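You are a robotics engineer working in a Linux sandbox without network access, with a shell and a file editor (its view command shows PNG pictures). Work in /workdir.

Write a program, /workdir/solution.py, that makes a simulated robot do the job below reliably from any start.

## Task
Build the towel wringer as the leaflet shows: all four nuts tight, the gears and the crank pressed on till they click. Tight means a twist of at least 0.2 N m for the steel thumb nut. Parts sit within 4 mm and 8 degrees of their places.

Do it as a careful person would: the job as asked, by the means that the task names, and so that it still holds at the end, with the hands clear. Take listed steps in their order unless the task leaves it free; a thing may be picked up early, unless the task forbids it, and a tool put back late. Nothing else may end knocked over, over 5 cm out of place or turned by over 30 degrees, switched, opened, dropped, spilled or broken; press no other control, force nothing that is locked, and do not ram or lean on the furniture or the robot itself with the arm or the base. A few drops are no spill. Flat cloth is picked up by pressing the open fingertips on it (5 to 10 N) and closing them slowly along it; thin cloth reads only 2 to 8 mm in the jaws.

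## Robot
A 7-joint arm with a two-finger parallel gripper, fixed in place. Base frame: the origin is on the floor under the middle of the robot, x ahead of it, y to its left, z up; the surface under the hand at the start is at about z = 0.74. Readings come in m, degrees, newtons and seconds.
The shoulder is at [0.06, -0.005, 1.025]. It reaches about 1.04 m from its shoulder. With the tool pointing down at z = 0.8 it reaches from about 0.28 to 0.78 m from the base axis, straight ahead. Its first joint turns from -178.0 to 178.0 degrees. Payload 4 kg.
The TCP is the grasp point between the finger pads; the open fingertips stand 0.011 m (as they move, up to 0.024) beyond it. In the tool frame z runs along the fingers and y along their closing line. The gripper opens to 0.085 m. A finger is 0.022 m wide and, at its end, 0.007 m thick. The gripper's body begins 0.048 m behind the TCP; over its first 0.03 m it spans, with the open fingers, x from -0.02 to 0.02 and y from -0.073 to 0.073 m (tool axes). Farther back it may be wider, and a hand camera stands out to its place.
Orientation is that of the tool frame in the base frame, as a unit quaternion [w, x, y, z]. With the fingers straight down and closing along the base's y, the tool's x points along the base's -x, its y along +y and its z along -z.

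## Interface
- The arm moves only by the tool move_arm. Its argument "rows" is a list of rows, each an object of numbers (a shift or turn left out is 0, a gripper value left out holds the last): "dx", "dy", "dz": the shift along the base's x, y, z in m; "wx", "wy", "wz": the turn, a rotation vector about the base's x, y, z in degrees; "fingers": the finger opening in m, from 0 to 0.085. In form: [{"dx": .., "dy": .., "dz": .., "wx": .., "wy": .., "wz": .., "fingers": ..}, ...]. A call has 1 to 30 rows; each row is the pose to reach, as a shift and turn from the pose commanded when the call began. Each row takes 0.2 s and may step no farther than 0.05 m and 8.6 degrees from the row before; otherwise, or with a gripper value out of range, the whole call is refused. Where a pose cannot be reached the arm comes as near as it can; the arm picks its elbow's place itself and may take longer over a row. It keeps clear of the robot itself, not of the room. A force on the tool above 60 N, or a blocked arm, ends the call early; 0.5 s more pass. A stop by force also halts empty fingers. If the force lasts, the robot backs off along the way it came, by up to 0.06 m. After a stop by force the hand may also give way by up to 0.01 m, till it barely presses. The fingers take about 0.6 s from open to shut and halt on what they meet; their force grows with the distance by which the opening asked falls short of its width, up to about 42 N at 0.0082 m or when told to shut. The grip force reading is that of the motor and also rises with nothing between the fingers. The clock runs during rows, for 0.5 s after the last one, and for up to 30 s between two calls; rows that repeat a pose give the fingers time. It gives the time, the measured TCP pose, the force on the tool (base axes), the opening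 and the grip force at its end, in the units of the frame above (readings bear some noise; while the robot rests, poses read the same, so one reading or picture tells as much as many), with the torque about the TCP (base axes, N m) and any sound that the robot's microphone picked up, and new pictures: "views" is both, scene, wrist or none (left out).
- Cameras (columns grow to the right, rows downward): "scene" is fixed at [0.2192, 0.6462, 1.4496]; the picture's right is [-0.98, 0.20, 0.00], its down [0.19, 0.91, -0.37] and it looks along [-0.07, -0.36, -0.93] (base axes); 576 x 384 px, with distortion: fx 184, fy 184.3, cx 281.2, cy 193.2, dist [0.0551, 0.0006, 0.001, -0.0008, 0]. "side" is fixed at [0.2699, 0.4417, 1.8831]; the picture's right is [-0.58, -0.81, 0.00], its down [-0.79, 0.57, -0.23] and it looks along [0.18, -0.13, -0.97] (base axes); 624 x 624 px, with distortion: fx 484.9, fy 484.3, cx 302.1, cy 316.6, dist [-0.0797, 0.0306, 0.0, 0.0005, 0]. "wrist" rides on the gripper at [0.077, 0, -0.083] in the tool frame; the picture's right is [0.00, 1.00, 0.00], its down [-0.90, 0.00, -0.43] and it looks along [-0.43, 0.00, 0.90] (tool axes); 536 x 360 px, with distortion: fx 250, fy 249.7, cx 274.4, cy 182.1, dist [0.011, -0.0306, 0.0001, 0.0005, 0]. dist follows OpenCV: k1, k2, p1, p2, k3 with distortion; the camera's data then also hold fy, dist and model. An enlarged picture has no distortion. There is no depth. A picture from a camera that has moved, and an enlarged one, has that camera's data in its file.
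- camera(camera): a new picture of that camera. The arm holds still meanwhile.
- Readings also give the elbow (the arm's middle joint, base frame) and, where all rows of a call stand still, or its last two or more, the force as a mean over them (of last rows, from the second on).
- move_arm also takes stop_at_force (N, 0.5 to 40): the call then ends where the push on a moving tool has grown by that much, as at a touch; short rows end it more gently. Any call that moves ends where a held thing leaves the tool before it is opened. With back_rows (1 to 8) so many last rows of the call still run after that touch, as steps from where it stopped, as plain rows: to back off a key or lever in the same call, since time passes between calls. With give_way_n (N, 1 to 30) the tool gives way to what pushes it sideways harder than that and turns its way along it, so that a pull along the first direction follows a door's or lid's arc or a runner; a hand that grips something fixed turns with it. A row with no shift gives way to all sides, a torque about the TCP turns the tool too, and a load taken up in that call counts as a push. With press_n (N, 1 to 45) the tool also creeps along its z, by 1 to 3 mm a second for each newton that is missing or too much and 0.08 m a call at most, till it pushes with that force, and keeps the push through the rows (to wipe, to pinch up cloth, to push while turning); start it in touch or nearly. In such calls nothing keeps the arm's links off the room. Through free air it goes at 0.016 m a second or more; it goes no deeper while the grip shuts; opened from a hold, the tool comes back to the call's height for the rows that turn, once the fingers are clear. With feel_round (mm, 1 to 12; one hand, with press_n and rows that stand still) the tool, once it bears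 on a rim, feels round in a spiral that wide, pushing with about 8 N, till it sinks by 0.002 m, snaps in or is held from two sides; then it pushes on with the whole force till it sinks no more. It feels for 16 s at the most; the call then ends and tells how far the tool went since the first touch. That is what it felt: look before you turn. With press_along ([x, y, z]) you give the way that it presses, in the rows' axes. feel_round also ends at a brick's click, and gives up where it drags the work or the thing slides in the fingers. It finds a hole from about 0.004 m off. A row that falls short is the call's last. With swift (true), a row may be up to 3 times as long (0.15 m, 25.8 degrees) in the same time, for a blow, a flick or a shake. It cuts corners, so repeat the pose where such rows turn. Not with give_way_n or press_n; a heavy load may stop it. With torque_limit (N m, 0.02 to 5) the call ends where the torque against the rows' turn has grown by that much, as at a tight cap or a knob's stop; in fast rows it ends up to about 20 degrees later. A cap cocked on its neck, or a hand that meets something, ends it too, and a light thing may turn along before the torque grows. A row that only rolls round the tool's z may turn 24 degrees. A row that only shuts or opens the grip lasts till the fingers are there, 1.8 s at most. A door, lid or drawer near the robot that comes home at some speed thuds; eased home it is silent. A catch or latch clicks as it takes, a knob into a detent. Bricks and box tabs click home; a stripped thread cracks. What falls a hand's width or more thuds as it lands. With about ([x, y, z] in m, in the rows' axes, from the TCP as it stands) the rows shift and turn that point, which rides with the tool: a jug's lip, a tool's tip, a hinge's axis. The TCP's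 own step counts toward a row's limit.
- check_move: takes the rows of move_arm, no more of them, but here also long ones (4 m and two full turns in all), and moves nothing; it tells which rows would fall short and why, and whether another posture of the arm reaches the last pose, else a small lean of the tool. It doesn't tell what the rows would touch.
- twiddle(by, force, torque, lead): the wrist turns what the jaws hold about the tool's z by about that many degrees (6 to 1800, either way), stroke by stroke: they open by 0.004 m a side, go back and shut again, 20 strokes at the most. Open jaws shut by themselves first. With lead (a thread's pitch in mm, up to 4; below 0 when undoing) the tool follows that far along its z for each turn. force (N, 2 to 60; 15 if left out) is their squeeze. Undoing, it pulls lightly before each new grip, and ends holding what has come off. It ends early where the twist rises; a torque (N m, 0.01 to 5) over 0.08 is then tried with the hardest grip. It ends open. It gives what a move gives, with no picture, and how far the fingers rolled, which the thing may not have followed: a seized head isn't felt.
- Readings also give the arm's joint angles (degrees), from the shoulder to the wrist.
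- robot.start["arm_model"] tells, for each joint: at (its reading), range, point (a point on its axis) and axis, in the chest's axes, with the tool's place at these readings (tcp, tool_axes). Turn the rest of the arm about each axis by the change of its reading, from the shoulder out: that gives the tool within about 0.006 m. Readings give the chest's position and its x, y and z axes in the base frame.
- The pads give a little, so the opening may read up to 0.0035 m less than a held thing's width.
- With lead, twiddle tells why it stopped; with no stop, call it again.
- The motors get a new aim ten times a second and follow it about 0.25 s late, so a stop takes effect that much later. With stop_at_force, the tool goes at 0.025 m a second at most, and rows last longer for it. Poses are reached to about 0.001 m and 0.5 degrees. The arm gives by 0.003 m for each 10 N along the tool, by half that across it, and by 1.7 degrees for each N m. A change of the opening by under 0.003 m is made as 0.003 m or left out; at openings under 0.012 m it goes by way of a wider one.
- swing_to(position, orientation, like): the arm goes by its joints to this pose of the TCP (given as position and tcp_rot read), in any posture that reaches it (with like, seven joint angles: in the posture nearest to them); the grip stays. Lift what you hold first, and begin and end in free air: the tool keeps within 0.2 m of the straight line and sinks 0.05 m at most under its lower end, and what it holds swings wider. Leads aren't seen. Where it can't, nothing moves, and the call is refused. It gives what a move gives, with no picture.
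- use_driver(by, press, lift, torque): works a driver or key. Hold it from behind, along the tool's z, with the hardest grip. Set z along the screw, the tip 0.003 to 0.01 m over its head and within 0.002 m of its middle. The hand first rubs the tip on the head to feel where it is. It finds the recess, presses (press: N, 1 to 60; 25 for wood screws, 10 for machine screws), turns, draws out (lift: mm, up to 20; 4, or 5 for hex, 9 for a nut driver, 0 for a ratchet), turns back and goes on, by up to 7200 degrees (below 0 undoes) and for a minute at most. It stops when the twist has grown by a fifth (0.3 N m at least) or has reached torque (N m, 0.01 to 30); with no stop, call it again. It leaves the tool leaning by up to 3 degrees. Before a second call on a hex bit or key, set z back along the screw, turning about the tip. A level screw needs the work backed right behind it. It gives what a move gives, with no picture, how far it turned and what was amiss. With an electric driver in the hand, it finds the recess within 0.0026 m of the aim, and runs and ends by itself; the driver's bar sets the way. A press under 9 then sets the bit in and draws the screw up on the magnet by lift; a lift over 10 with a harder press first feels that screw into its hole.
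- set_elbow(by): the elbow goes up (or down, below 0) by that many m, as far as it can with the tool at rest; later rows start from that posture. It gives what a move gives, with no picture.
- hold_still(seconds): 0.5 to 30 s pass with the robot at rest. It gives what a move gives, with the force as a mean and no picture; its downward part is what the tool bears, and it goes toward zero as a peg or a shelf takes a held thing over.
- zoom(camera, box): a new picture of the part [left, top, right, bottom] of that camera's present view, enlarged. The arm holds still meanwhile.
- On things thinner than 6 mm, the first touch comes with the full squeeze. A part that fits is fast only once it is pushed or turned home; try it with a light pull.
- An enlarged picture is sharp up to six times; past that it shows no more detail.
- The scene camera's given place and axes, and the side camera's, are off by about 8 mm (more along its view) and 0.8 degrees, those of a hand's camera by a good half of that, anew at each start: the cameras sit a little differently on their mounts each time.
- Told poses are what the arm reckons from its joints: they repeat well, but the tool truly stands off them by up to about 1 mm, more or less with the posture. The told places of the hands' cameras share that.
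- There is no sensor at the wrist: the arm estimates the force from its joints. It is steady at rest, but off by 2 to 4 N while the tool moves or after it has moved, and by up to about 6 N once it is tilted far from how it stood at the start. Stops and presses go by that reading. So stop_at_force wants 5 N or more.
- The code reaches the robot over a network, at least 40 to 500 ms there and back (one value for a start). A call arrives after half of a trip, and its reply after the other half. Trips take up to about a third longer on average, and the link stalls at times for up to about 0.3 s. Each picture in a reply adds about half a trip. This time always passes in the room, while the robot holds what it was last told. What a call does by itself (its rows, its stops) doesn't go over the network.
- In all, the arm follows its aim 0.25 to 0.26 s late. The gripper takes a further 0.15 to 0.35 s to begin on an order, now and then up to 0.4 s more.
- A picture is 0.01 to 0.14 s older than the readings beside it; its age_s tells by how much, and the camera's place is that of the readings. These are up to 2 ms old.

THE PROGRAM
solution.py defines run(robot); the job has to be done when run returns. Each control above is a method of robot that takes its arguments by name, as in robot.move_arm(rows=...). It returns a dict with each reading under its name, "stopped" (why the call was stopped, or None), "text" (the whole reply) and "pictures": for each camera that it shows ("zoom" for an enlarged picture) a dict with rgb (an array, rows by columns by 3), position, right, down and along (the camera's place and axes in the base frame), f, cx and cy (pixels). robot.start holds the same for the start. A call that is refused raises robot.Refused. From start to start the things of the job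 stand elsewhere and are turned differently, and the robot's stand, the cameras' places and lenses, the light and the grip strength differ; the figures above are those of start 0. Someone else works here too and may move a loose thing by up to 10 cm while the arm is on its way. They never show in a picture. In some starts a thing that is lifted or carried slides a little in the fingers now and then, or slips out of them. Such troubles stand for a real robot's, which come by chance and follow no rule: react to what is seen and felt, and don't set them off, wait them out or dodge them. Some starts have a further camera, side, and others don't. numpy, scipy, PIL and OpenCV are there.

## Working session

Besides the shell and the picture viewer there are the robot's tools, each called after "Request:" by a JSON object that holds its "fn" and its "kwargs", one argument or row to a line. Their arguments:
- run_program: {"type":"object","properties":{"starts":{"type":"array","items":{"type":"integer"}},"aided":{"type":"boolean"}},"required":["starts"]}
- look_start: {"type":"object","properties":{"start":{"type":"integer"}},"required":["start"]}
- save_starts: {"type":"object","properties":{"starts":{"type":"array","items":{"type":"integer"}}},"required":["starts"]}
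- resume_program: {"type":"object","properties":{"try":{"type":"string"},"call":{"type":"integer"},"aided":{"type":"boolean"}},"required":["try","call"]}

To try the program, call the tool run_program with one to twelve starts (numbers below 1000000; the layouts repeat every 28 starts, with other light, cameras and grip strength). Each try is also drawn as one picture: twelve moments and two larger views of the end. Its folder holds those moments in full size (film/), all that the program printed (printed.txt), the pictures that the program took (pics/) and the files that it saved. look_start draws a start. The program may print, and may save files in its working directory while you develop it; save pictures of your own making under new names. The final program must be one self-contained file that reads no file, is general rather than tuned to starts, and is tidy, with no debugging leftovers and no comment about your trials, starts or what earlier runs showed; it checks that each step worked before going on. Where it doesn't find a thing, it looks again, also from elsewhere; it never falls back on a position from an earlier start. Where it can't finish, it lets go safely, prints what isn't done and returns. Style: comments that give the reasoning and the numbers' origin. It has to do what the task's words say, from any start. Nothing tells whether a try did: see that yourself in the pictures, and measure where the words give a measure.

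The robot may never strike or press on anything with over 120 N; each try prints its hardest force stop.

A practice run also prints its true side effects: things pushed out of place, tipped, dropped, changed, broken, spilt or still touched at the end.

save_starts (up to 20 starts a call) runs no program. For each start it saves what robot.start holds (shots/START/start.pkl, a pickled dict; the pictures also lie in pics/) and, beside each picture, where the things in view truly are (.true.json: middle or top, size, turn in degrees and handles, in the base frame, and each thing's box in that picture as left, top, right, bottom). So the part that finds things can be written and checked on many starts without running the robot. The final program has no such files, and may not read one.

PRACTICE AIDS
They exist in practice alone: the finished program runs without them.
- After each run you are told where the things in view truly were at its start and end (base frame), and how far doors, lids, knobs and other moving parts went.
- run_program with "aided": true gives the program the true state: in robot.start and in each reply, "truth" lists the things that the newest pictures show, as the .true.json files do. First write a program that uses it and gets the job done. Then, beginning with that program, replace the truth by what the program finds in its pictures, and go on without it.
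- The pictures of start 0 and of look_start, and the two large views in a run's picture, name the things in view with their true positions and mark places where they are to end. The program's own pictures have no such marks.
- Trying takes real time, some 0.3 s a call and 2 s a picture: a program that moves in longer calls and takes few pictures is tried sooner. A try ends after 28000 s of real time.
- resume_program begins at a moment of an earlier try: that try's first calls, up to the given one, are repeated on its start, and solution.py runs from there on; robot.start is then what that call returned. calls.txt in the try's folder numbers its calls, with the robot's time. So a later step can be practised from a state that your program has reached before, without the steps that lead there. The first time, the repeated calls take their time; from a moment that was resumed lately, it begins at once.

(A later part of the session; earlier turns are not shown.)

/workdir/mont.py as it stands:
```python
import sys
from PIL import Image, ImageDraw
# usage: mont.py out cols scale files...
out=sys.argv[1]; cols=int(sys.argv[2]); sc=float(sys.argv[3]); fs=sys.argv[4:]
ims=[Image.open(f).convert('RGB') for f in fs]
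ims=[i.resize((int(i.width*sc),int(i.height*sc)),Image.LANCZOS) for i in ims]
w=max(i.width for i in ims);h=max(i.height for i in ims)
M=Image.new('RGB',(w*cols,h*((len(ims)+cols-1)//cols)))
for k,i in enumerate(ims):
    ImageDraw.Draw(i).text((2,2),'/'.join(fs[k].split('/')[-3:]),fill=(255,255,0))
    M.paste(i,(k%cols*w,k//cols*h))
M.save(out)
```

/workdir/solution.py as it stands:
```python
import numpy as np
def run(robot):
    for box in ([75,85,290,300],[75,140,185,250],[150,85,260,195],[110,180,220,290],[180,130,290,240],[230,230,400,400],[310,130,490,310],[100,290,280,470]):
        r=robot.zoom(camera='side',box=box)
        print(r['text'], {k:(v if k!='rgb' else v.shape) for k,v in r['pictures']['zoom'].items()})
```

View /workdir/m.png

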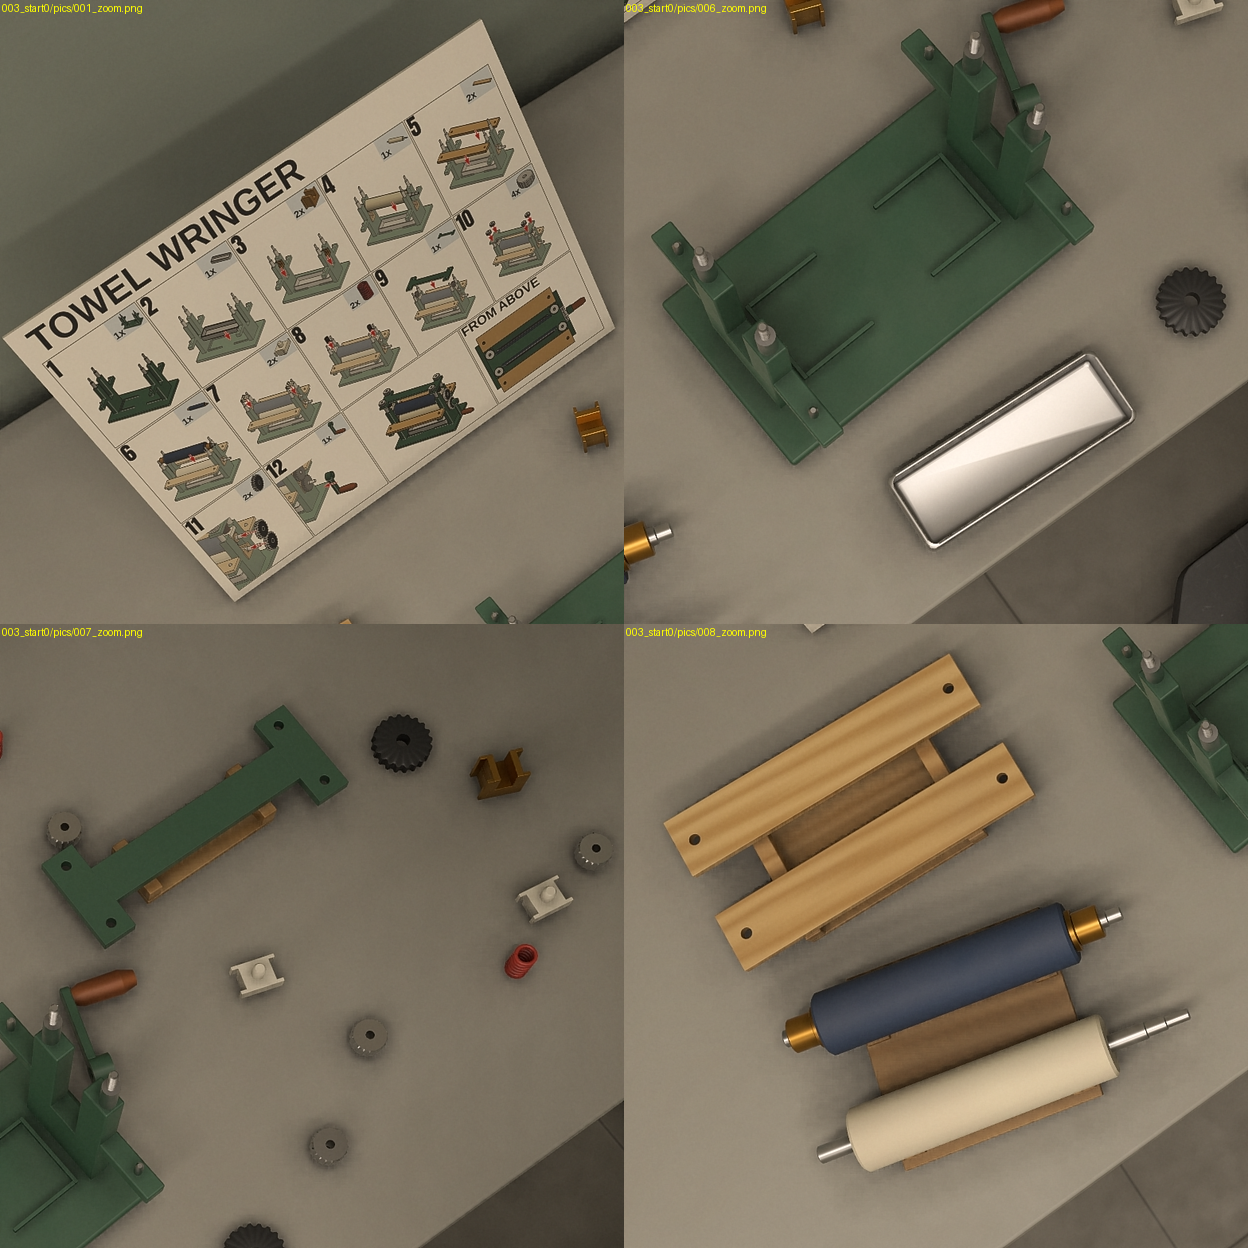

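```bash
cd /workdir; cat > base0.py <<'E'
import numpy as np
from scipy.spatial.transform import Rotation as Rot
def quatR(q): return Rot.from_quat([q[1],q[2],q[3],q[0]]).as_matrix()
def Rz(a): return Rot.from_euler('z',a,degrees=True).as_matrix()
def Ry(a): return Rot.from_euler('y',a,degrees=True).as_matrix()
def Rx(a): return Rot.from_euler('x',a,degrees=True).as_matrix()
DOWN=np.diag([-1.,1,-1])
CAM_P=np.array([0.077,0,-0.083]); CAM_A=np.array([-0.4294,0,0.9031])
class Arm:
    def __init__(s,robot):
        s.r=robot; s.last=robot.start
        s.p=np.array(s.last['position']); s.R=quatR(s.last['tcp_rot'])
    def go(s,p,R=None,fingers=None,step=0.045,**kw):
        p=np.array(p,float); R=s.R if R is None else R
        d=p-s.p; w=Rot.from_matrix(R@s.R.T).as_rotvec(degrees=True)
        n=max(1,int(np.ceil(max(np.linalg.norm(d)/step,np.linalg.norm(w)/8.3))))
        done=0
        while done<n:
            m=min(30,n-done)
            rows=[dict(zip(('dx','dy','dz','wx','wy','wz'),map(float,np.r_[d,w]*k/n))) for k in range(1,m+1)]
            if fingers is not None:
                for r in rows:r['fingers']=fingers
            s.last=s.r.move_arm(rows=rows,**kw)
            done+=m
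            if s.last['stopped']:
                print('STOP',s.last['text']); s.p=np.array(s.last['position']); s.R=quatR(s.last['tcp_rot']); return s.last
        s.p=p;s.R=R
        return s.last
    def aim(s,target,yaw,pitch,dist):
        # camera looks at target; yaw = heading, pitch = tool tilt forward
        R=Rz(yaw)@Ry(-pitch)@DOWN
        c=np.array(target)-dist*(R@CAM_A)
        return s.go(c-R@CAM_P,R)
    def zoomat(s,P,rad):
        R=quatR(s.last['tcp_rot']);p=np.array(s.last['position'])
        q=R.T@(np.array(P)-p)-CAM_P
        z=q@CAM_A;u=274.4+250*q[1]/z;v=182.1+250*(q@np.array([-.9031,0,-.4294]))/z
        h=max(30,250*rad/z);w=h*536/360
        u=np.clip(u,w,536-w);v=np.clip(v,h,360-h)
        return s.r.zoom(camera='wrist',box=[u-w,v-h,u+w,v+h])
E
cat > body.py <<'E'
def run(robot):
    a=Arm(robot)
    r=a.go([0.55,0.2,1.15]);print(r['text'])
    r=a.aim([0.86,0.33,0.9],0,30,0.36);print(r['text'], list(r))
    robot.camera(camera='wrist')
    for v in (20,110,200):
        for u in (90,210,330):
            robot.zoom(camera='wrist',box=[u,v,u+150,v+100])
E
cat base0.py body.py > solution.py
```

```text
(no output)
```

Request:
{"fn": "run_program", "kwargs": {
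  "starts": [0],
  "aided": true
}}

```text
start 0: the program ran to its end; ended at 11 s after 12 calls; force stops 0; side effects: none; picture: runs/004_start0/film.png
truly, at the start (base frame, m): wringer frame middle [0.519, 0.271, 0.841], turned -86.0 degrees; drip pan middle [0.367, 0.27, 0.751], turned -93.0 degrees; bearing block middle [0.7, 0.202, 0.753], turned -109.0 degrees; pressure saddle middle [0.469, -0.231, 0.752], turned -8.0 degrees; coil spring middle [0.813, 0.032, 0.753], turned -100.0 degrees; bearing block middle [0.567, -0.268, 0.753], turned 157.0 degrees; pressure saddle middle [0.545, -0.018, 0.752], turned -16.0 degrees; coil spring middle [0.44, -0.183, 0.753], turned 49.0 degrees; lower roller middle [0.4, 0.602, 0.768], turned 167.0 degrees; upper roller middle [0.48, 0.591, 0.768], turned 166.0 degrees; feed board middle [0.581, 0.591, 0.762], turned -93.0 degrees; feed board middle [0.657, 0.587, 0.762], turned -93.0 degrees; bridge middle [0.665, -0.05, 0.762], turned -90.0 degrees; steel thumb nut middle [0.46, -0.055, 0.747], turned 31.0 degrees; steel thumb nut middle [0.724, 0.028, 0.747], turned 6.0 degrees; steel thumb nut middle [0.411, 0.021, 0.747], turned 117.0 degrees
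truly, at the end (base frame, m): wringer frame middle [0.519, 0.271, 0.841], turned -86.0 degrees; drip pan middle [0.367, 0.27, 0.751], turned -93.0 degrees; bearing block middle [0.7, 0.202, 0.753], turned -109.0 degrees; pressure saddle middle [0.469, -0.231, 0.752], turned -8.0 degrees; coil spring middle [0.813, 0.032, 0.753], turned -100.0 degrees; bearing block middle [0.567, -0.268, 0.753], turned 157.0 degrees; pressure saddle middle [0.545, -0.018, 0.752], turned -16.0 degrees; coil spring middle [0.44, -0.183, 0.753], turned 49.0 degrees; lower roller middle [0.4, 0.602, 0.768], turned 167.0 degrees; upper roller middle [0.48, 0.591, 0.768], turned 166.0 degrees; feed board middle [0.581, 0.591, 0.762], turned -93.0 degrees; feed board middle [0.657, 0.587, 0.762], turned -93.0 degrees; bridge middle [0.665, -0.05, 0.762], turned -90.0 degrees; steel thumb nut middle [0.46, -0.055, 0.747], turned 31.0 degrees; steel thumb nut middle [0.724, 0.028, 0.747], turned 6.0 degrees; steel thumb nut middle [0.411, 0.021, 0.747], turned 117.0 degrees
time_s: 3.6
position: [0.5503, 0.1986, 1.1504]
tcp_rot: [0.0, -0.001, 1.0, 0.001]
wrist_force: [1.7, 1.8, -0.3]
torque: [-0.05, 0.35, 0.04]
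width: 0.0853
grasp_force: 0.1
joint angles: [47.9, 44.9, 85.6, 44.8, -52.7, 117.7, -175.4]
elbow: [0.2701, 0.216, 1.3181]
joints allow a turn about the tool's z of: [0.0, -360.0]
chest position: [-0.0001, -0.0001, 1.0247]
chest axes: [[1.0, 0.0, 0.0], [0.0, 1.0, 0.0], [0.0, 0.0, 1.0]]
time_s: 5.9
position: [0.6551, 0.3133, 1.0814]
tcp_rot: [0.225, -0.005, 0.974, -0.001]
wrist_force: [0.4, 0.4, 3.1]
torque: [0.01, 0.21, -0.02]
width: 0.0853
grasp_force: 0.0
joint angles: [60.2, 69.2, 123.1, 58.2, -89.8, 102.4, -175.3]
elbow: [0.27, 0.335, 1.1689]
out of reach, approached as far as the arm can: row 5 (row 5: joint 7 at its end (1 is at the shoulder); short by 0.025 m and 4.0 degrees)
joints allow a turn about the tool's z of: [0.0, -350.0]
chest position: [-0.0001, -0.0001, 1.0247]
chest axes: [[1.0, 0.0, 0.0], [0.0, 1.0, 0.0], [0.0, 0.0, 1.0]] ['stopped', 'text', 'time_s', 'position', 'tcp_rot', 'wrist_force', 'torque', 'width', 'grasp_force', 'joint angles', 'elbow', 'out of reach, approached as far as the arm can', "joints allow a turn about the tool's z of", 'chest position', 'chest axes', 'truth', 'pictures']
```

```bash
cd /workdir; ls runs/004_start0/pics/*png; python mont.py m.png 3 1 runs/004_start0/pics/00[1-9]_wrist.png runs/004_start0/pics/*_zoom.png
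```

```text
runs/004_start0/pics/000_scene.png
runs/004_start0/pics/000_side.png
runs/004_start0/pics/000_wrist.png
runs/004_start0/pics/004_wrist.png
runs/004_start0/pics/005_zoom.png
runs/004_start0/pics/006_zoom.png
runs/004_start0/pics/007_zoom.png
runs/004_start0/pics/008_zoom.png
runs/004_start0/pics/009_zoom.png
runs/004_start0/pics/010_zoom.png
runs/004_start0/pics/011_zoom.png
runs/004_start0/pics/012_zoom.png
runs/004_start0/pics/013_zoom.png
```

View /workdir/m.png

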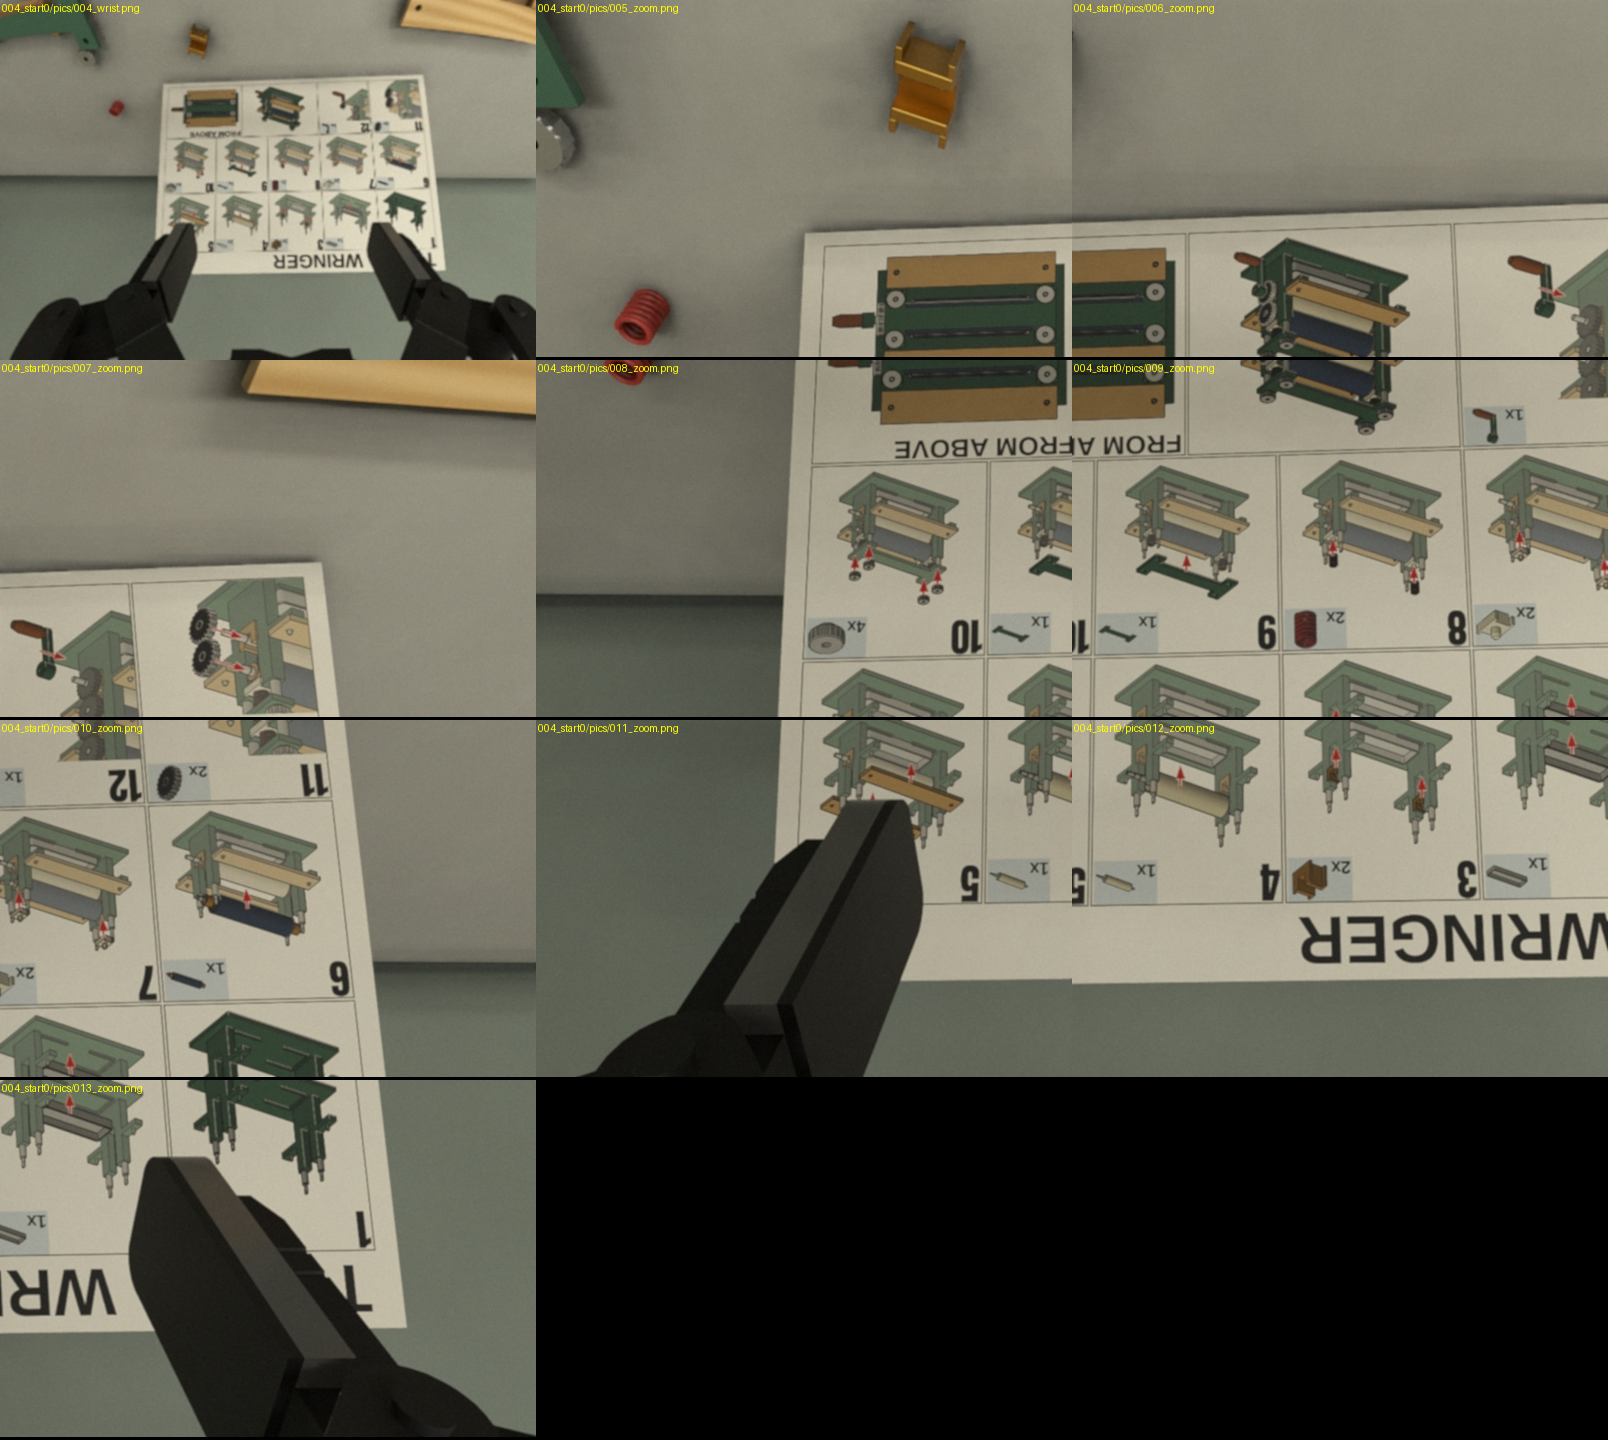

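```bash
cd /workdir; cat > topv.py <<'E'
import pickle,numpy as np,cv2,sys
def proj(c,P):
    q=P-np.array(c['position']);z=q@np.array(c['along']);x=q@np.array(c['right'])/z;y=q@np.array(c['down'])/z
    k1,k2,p1,p2,k3=c.get('dist',[0]*5);r=x*x+y*y;g=1+k1*r+k2*r*r+k3*r**3
    return np.stack([c['cx']+c['f']*(x*g+2*p1*x*y+p2*(r+2*x*x)),c['cy']+c.get('fy',c['f'])*(y*g+p1*(r+2*y*y)+2*p2*x*y)],-1)
if __name__=='__main__':
  import json
  ims=[]
  for s in range(28):
    d=pickle.load(open(f'shots/{s}/start.pkl','rb'));c=d['pictures']['side']
    T=json.load(open(f'shots/{s}/pics/000_side.true.json'))['things']
    fr=[t for t in T if t['name']=='wringer frame'][0]
    m=np.mean([t['centre'] for t in T],0);m=(m+fr['centre'])/2
    a=np.arctan2(m[1],m[0])
    U,V=np.meshgrid(np.linspace(.65,-.65,500),np.linspace(1.15,.2,365))
    P=np.stack([V*np.cos(a)-U*np.sin(a),V*np.sin(a)+U*np.cos(a),U*0+.75],-1)
    uv=proj(c,P).astype('f4');im=cv2.remap(c['rgb'],uv[...,0],uv[...,1],cv2.INTER_CUBIC)
    r=np.hypot(P[...,0]-.06,P[...,1]);im[abs(r-.72)<.0012]=(255,0,255)
    cv2.putText(im,str(s),(5,20),0,.7,(255,255,0),2);ims.append(im)
    R=lambda t:round(float(np.hypot(t['centre'][0]-.06,t['centre'][1])),2)
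    B=lambda t:np.degrees(np.arctan2(t['centre'][1],t['centre'][0]-.06))
    A=lambda t,o=0:int((t['yaw']+o-B(t)+180)%360-180)
    print(s,len(T),'z',fr['foot_top_z'][0],'frame',R(fr),int(B(fr)),A(fr),*[(t['name'][:5],R(t),A(t,90*('roller' in t['name']))) for t in T if t['name'] in('feed board','lower roller','upper roller','bridge','drip pan')],'small',min(R(t) for t in T if t['size'][0]<.03),max(R(t) for t in T if t['size'][0]<.03),'bear',int(min(map(B,T))),int(max(map(B,T))))
  for k in range(2):
    L=ims[k*16:k*16+16];L+=[L[0]*0]*(-len(L)%4)
    cv2.imwrite(f'top{k}.jpg',np.vstack([np.hstack(L[i:i+4]) for i in range(0,len(L),4)])[...,::-1])
E
python topv.py | tr -d "'" 
```

```text
0 16 z 0.74 frame 0.53 30 -116 (drip , 0.41, -134) (lower, 0.69, -163) (upper, 0.73, -158) (feed , 0.79, -141) (feed , 0.84, -137) (bridg, 0.61, -85) small 0.35 0.75 bear -29 60
1 16 z 0.74 frame 0.62 18 -118 (drip , 0.4, 73) (lower, 0.6, -138) (upper, 0.66, -134) (feed , 0.76, -110) (feed , 0.83, -108) (bridg, 0.62, -76) small 0.31 0.71 bear -23 51
2 16 z 0.74 frame 0.61 66 -111 (drip , 0.44, 88) (lower, 0.65, -151) (upper, 0.7, -147) (feed , 0.83, -147) (feed , 0.87, -143) (bridg, 0.71, -93) small 0.36 0.79 bear 16 95
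3 16 z 0.74 frame 0.65 -21 169 (drip , 0.41, 83) (lower, 0.65, -145) (upper, 0.7, -140) (feed , 0.83, -108) (feed , 0.9, -106) (bridg, 0.67, -63) small 0.4 0.76 bear -69 10
4 16 z 0.74 frame 0.65 -23 51 (drip , 0.47, 76) (lower, 0.63, -142) (upper, 0.69, -137) (feed , 0.82, -139) (feed , 0.88, -135) (bridg, 0.67, -79) small 0.41 0.74 bear -71 8
5 16 z 0.74 frame 0.59 54 -129 (drip , 0.35, -115) (lower, 0.52, -138) (upper, 0.59, -133) (feed , 0.73, -136) (feed , 0.78, -132) (bridg, 0.66, -70) small 0.37 0.71 bear 7 92
6 16 z 0.74 frame 0.63 60 163 (drip , 0.41, -116) (lower, 0.63, -119) (upper, 0.7, -117) (feed , 0.76, -102) (feed , 0.84, -101) (bridg, 0.67, -77) small 0.39 0.85 bear 13 92
7 16 z 0.74 frame 0.59 18 119 (drip , 0.39, -121) (lower, 0.61, -141) (upper, 0.67, -137) (feed , 0.75, -119) (feed , 0.82, -116) (bridg, 0.62, -76) small 0.34 0.67 bear -47 52
8 16 z 0.74 frame 0.57 23 -113 (drip , 0.4, 33) (lower, 0.63, -147) (upper, 0.69, -143) (feed , 0.77, -114) (feed , 0.84, -112) (bridg, 0.58, -96) small 0.28 0.62 bear -30 59
9 16 z 0.74 frame 0.59 55 76 (drip , 0.41, -143) (lower, 0.58, -145) (upper, 0.64, -141) (feed , 0.7, -132) (feed , 0.76, -129) (bridg, 0.71, -76) small 0.36 0.75 bear -3 93
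10 16 z 0.74 frame 0.6 28 -29 (drip , 0.38, -122) (lower, 0.6, -147) (upper, 0.66, -143) (feed , 0.82, -121) (feed , 0.88, -118) (bridg, 0.61, -78) small 0.29 0.71 bear -42 56
11 16 z 0.74 frame 0.58 22 -23 (drip , 0.38, 37) (lower, 0.58, -147) (upper, 0.63, -143) (feed , 0.76, -126) (feed , 0.82, -123) (bridg, 0.65, -68) small 0.3 0.77 bear -39 51
12 16 z 0.74 frame 0.61 63 166 (drip , 0.46, -112) (lower, 0.66, -134) (upper, 0.72, -131) (feed , 0.82, -121) (feed , 0.89, -118) (bridg, 0.69, -82) small 0.41 0.78 bear 15 94
13 16 z 0.74 frame 0.63 52 172 (drip , 0.43, -167) (lower, 0.53, -144) (upper, 0.59, -139) (feed , 0.69, -127) (feed , 0.75, -123) (bridg, 0.71, -57) small 0.43 0.78 bear 8 85
14 16 z 0.74 frame 0.55 23 -22 (drip , 0.34, -112) (lower, 0.55, -133) (upper, 0.61, -129) (feed , 0.67, -134) (feed , 0.73, -130) (bridg, 0.61, -81) small 0.33 0.59 bear -49 55
15 16 z 0.74 frame 0.52 56 -101 (drip , 0.33, -94) (lower, 0.55, -139) (upper, 0.61, -135) (feed , 0.78, -140) (feed , 0.83, -136) (bridg, 0.58, -76) small 0.39 0.7 bear 8 90
16 16 z 0.74 frame 0.61 25 139 (drip , 0.43, -133) (lower, 0.62, -137) (upper, 0.68, -134) (feed , 0.78, -156) (feed , 0.81, -151) (bridg, 0.61, -80) small 0.32 0.82 bear -39 58
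17 16 z 0.74 frame 0.47 9 -104 (drip , 0.3, -94) (lower, 0.51, -132) (upper, 0.58, -128) (feed , 0.63, -116) (feed , 0.7, -113) (bridg, 0.61, -65) small 0.33 0.67 bear -50 51
18 16 z 0.74 frame 0.58 18 172 (drip , 0.35, 72) (lower, 0.59, -135) (upper, 0.66, -132) (feed , 0.77, -125) (feed , 0.83, -122) (bridg, 0.62, -75) small 0.32 0.65 bear -37 51
19 16 z 0.74 frame 0.45 17 68 (drip , 0.34, -122) (lower, 0.56, -140) (upper, 0.62, -136) (feed , 0.68, -135) (feed , 0.73, -131) (bridg, 0.6, -55) small 0.31 0.61 bear -47 54
20 16 z 0.74 frame 0.62 61 -106 (drip , 0.49, -86) (lower, 0.63, -118) (upper, 0.7, -116) (feed , 0.77, -136) (feed , 0.82, -132) (bridg, 0.68, -73) small 0.38 0.83 bear 4 94
21 16 z 0.74 frame 0.51 58 -103 (drip , 0.37, -125) (lower, 0.53, -142) (upper, 0.59, -136) (feed , 0.68, -146) (feed , 0.73, -141) (bridg, 0.65, -65) small 0.3 0.71 bear 4 94
22 16 z 0.74 frame 0.6 23 -105 (drip , 0.43, -128) (lower, 0.63, -136) (upper, 0.69, -133) (feed , 0.79, -128) (feed , 0.86, -125) (bridg, 0.66, -81) small 0.37 0.86 bear -32 52
23 16 z 0.74 frame 0.61 13 79 (drip , 0.44, -44) (lower, 0.57, -150) (upper, 0.62, -145) (feed , 0.7, -118) (feed , 0.76, -115) (bridg, 0.64, -71) small 0.42 0.67 bear -45 51
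24 16 z 0.74 frame 0.6 21 -17 (drip , 0.39, -118) (lower, 0.65, -155) (upper, 0.7, -151) (feed , 0.77, -129) (feed , 0.83, -125) (bridg, 0.59, -74) small 0.3 0.79 bear -35 58
25 16 z 0.74 frame 0.55 20 -111 (drip , 0.41, -142) (lower, 0.59, -142) (upper, 0.65, -137) (feed , 0.77, -98) (feed , 0.85, -97) (bridg, 0.58, -84) small 0.35 0.7 bear -25 58
26 16 z 0.74 frame 0.45 11 -103 (drip , 0.31, -104) (lower, 0.48, -162) (upper, 0.52, -154) (feed , 0.6, -127) (feed , 0.67, -123) (bridg, 0.64, -69) small 0.26 0.66 bear -57 53
27 16 z 0.74 frame 0.5 23 -117 (drip , 0.37, -120) (lower, 0.58, -135) (upper, 0.64, -131) (feed , 0.77, -144) (feed , 0.82, -140) (bridg, 0.58, -70) small 0.26 0.64 bear -48 61
```

View /workdir/top0.jpg

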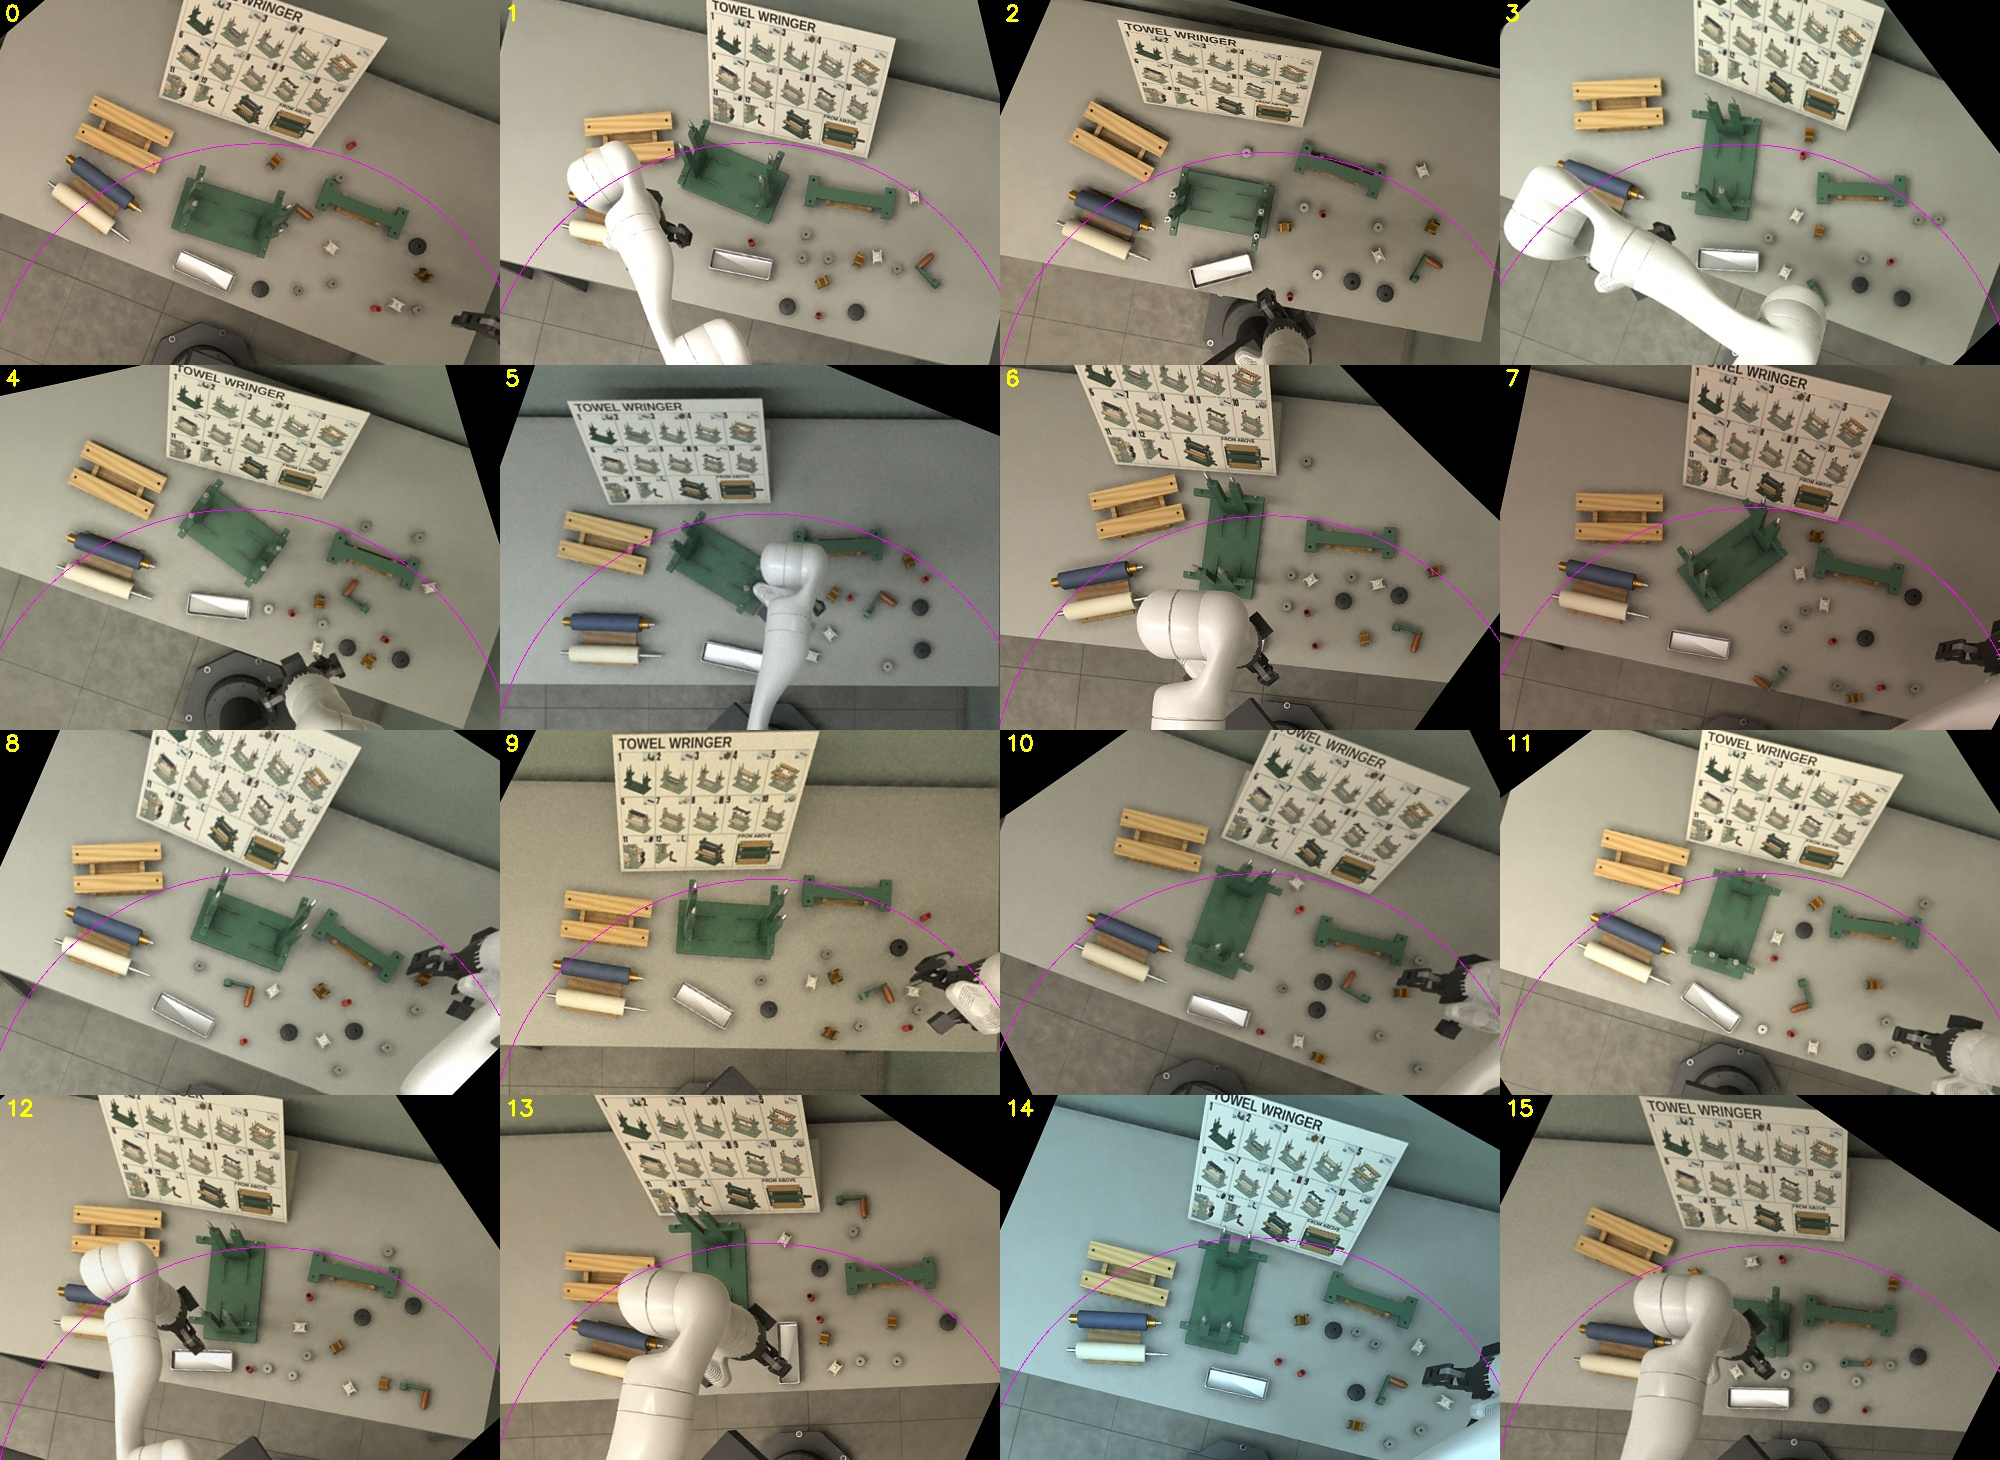

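```bash
cd /workdir; cat > t.py <<'E'
import pickle,numpy as np,cv2
from scipy.spatial.transform import Rotation as Rot
d=pickle.load(open('shots/0/start.pkl','rb'));c=d['pictures']['side']
for uv in [(385,312),(427,163),(338,233),(327,255),(483,192)]:
    x=cv2.undistortPoints(np.array([[uv]],float),np.array([[c['f'],0,c['cx']],[0,c['fy'],c['cy']],[0,0,1]]),np.array(c['dist']))[0,0]
    r=x[0]*c['right']+x[1]*c['down']+c['along'];print(c['position']+r*(.75-c['position'][2])/r[2])
np.set_printoptions(precision=4,suppress=True)
for s in (0,1,2):
    d=pickle.load(open(f'shots/{s}/start.pkl','rb'));m=d['arm_model'];print(m['at'],{k:v for k,v in d['pictures']['wrist'].items() if k in('f','fy','cx','cy','dist')})
    R=np.eye(3);t=np.zeros(3)
    for p,a,q in zip(m['point'],m['axis'],m['at']):
        p=np.array(p);a=np.array(a)
        if s<1:print(R@p+t,R@a)
        J=Rot.from_rotvec(a*np.radians(-q)).as_matrix();t=t+R@(p-J@p);R=R@J
    print(R@m['tcp']+t,(R@np.array(m['tool_axes']).T).T)
for s in range(12):print(pickle.load(open(f'shots/{s}/start.pkl','rb'))['joint angles'])
E
python t.py; python mont.py m.png 3 0.9 shots/{2,5,12,17,26,3}/pics/000_side.png
```

```text
[0.37779701 0.11880811 0.75      ]
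[ 0.63119573 -0.22017639  0.75      ]
[0.60764386 0.0892999  0.75      ]
[0.57644115 0.14647555 0.75      ]
[ 0.48197011 -0.28705631  0.75      ]
[-1.12, 12.83, 33.54, 82.41, -7.09, 86.88, -145.55] {'f': 250.0, 'cx': 274.4, 'cy': 182.1, 'fy': 249.7, 'dist': array([ 0.011 , -0.0306,  0.0001,  0.0005,  0.    ])}
[ 0.06    0.     -0.1284] [0. 0. 1.]
[ 0.06   -0.0054  0.    ] [-0.  1.  0.]
[ 0.06   -0.0118  0.2104] [ 0. -0. -1.]
[ 0.0599 -0.0054  0.4208] [-0.      1.0001 -0.    ]
[0.06   0.001  0.6292] [ 0.0002 -0.0001 -1.    ]
[0.06   0.0011 0.7352] [-0.0001  1.     -0.    ]
[0.0599 0.0014 0.9026] [ 0.0002 -0.     -1.    ]
[0.0598 0.0014 1.0447] [[-1.     -0.0002 -0.0002]
 [ 0.0002 -1.      0.    ]
 [-0.0002  0.      1.    ]]
[20.77, 14.78, -21.44, 81.97, 5.37, 84.25, 137.9] {'f': 250.0, 'cx': 274.4, 'cy': 182.1, 'fy': 249.7, 'dist': array([ 0.011 , -0.0306,  0.0001,  0.0005,  0.    ])}
[0.0601 0.0014 1.0446] [[-1.     -0.0001  0.0002]
 [ 0.0001 -1.     -0.0001]
 [ 0.0002 -0.0001  1.    ]]
[49.96, 16.16, -0.44, 89.74, 0.11, 74.13, 129.5] {'f': 250.0, 'cx': 274.4, 'cy': 182.1, 'fy': 249.7, 'dist': array([ 0.011 , -0.0306,  0.0001,  0.0005,  0.    ])}
[0.0598 0.0013 1.0447] [[-1.      0.0001 -0.    ]
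 [-0.0001 -1.      0.0001]
 [ 0.      0.0001  1.    ]]
[-1.1, 12.8, 33.5, 82.4, -7.1, 86.9, -145.6]
[20.8, 14.8, -21.4, 82.0, 5.4, 84.2, 137.9]
[50.0, 16.2, -0.4, 89.7, 0.1, 74.1, 129.5]
[122.5, -42.9, 77.6, 85.1, 42.8, 102.0, 141.8]
[-17.1, 11.7, 25.8, 80.1, -5.1, 89.3, -137.6]
[24.3, 27.5, -16.2, 76.4, 7.6, 77.1, 139.6]
[47.3, 2.7, -0.8, 89.9, 0.0, 87.3, 131.7]
[-23.1, 18.5, 23.4, 73.5, -7.3, 89.3, -134.5]
[12.9, 20.6, 38.8, 84.8, -12.9, 79.2, -153.4]
[-34.5, 23.8, -75.2, 80.2, 23.1, 93.2, 142.1]
[16.8, 26.3, 43.7, 83.0, -18.2, 78.0, -152.3]
[-0.5, 12.6, 28.0, 80.8, -5.9, 88.1, -152.0]
```

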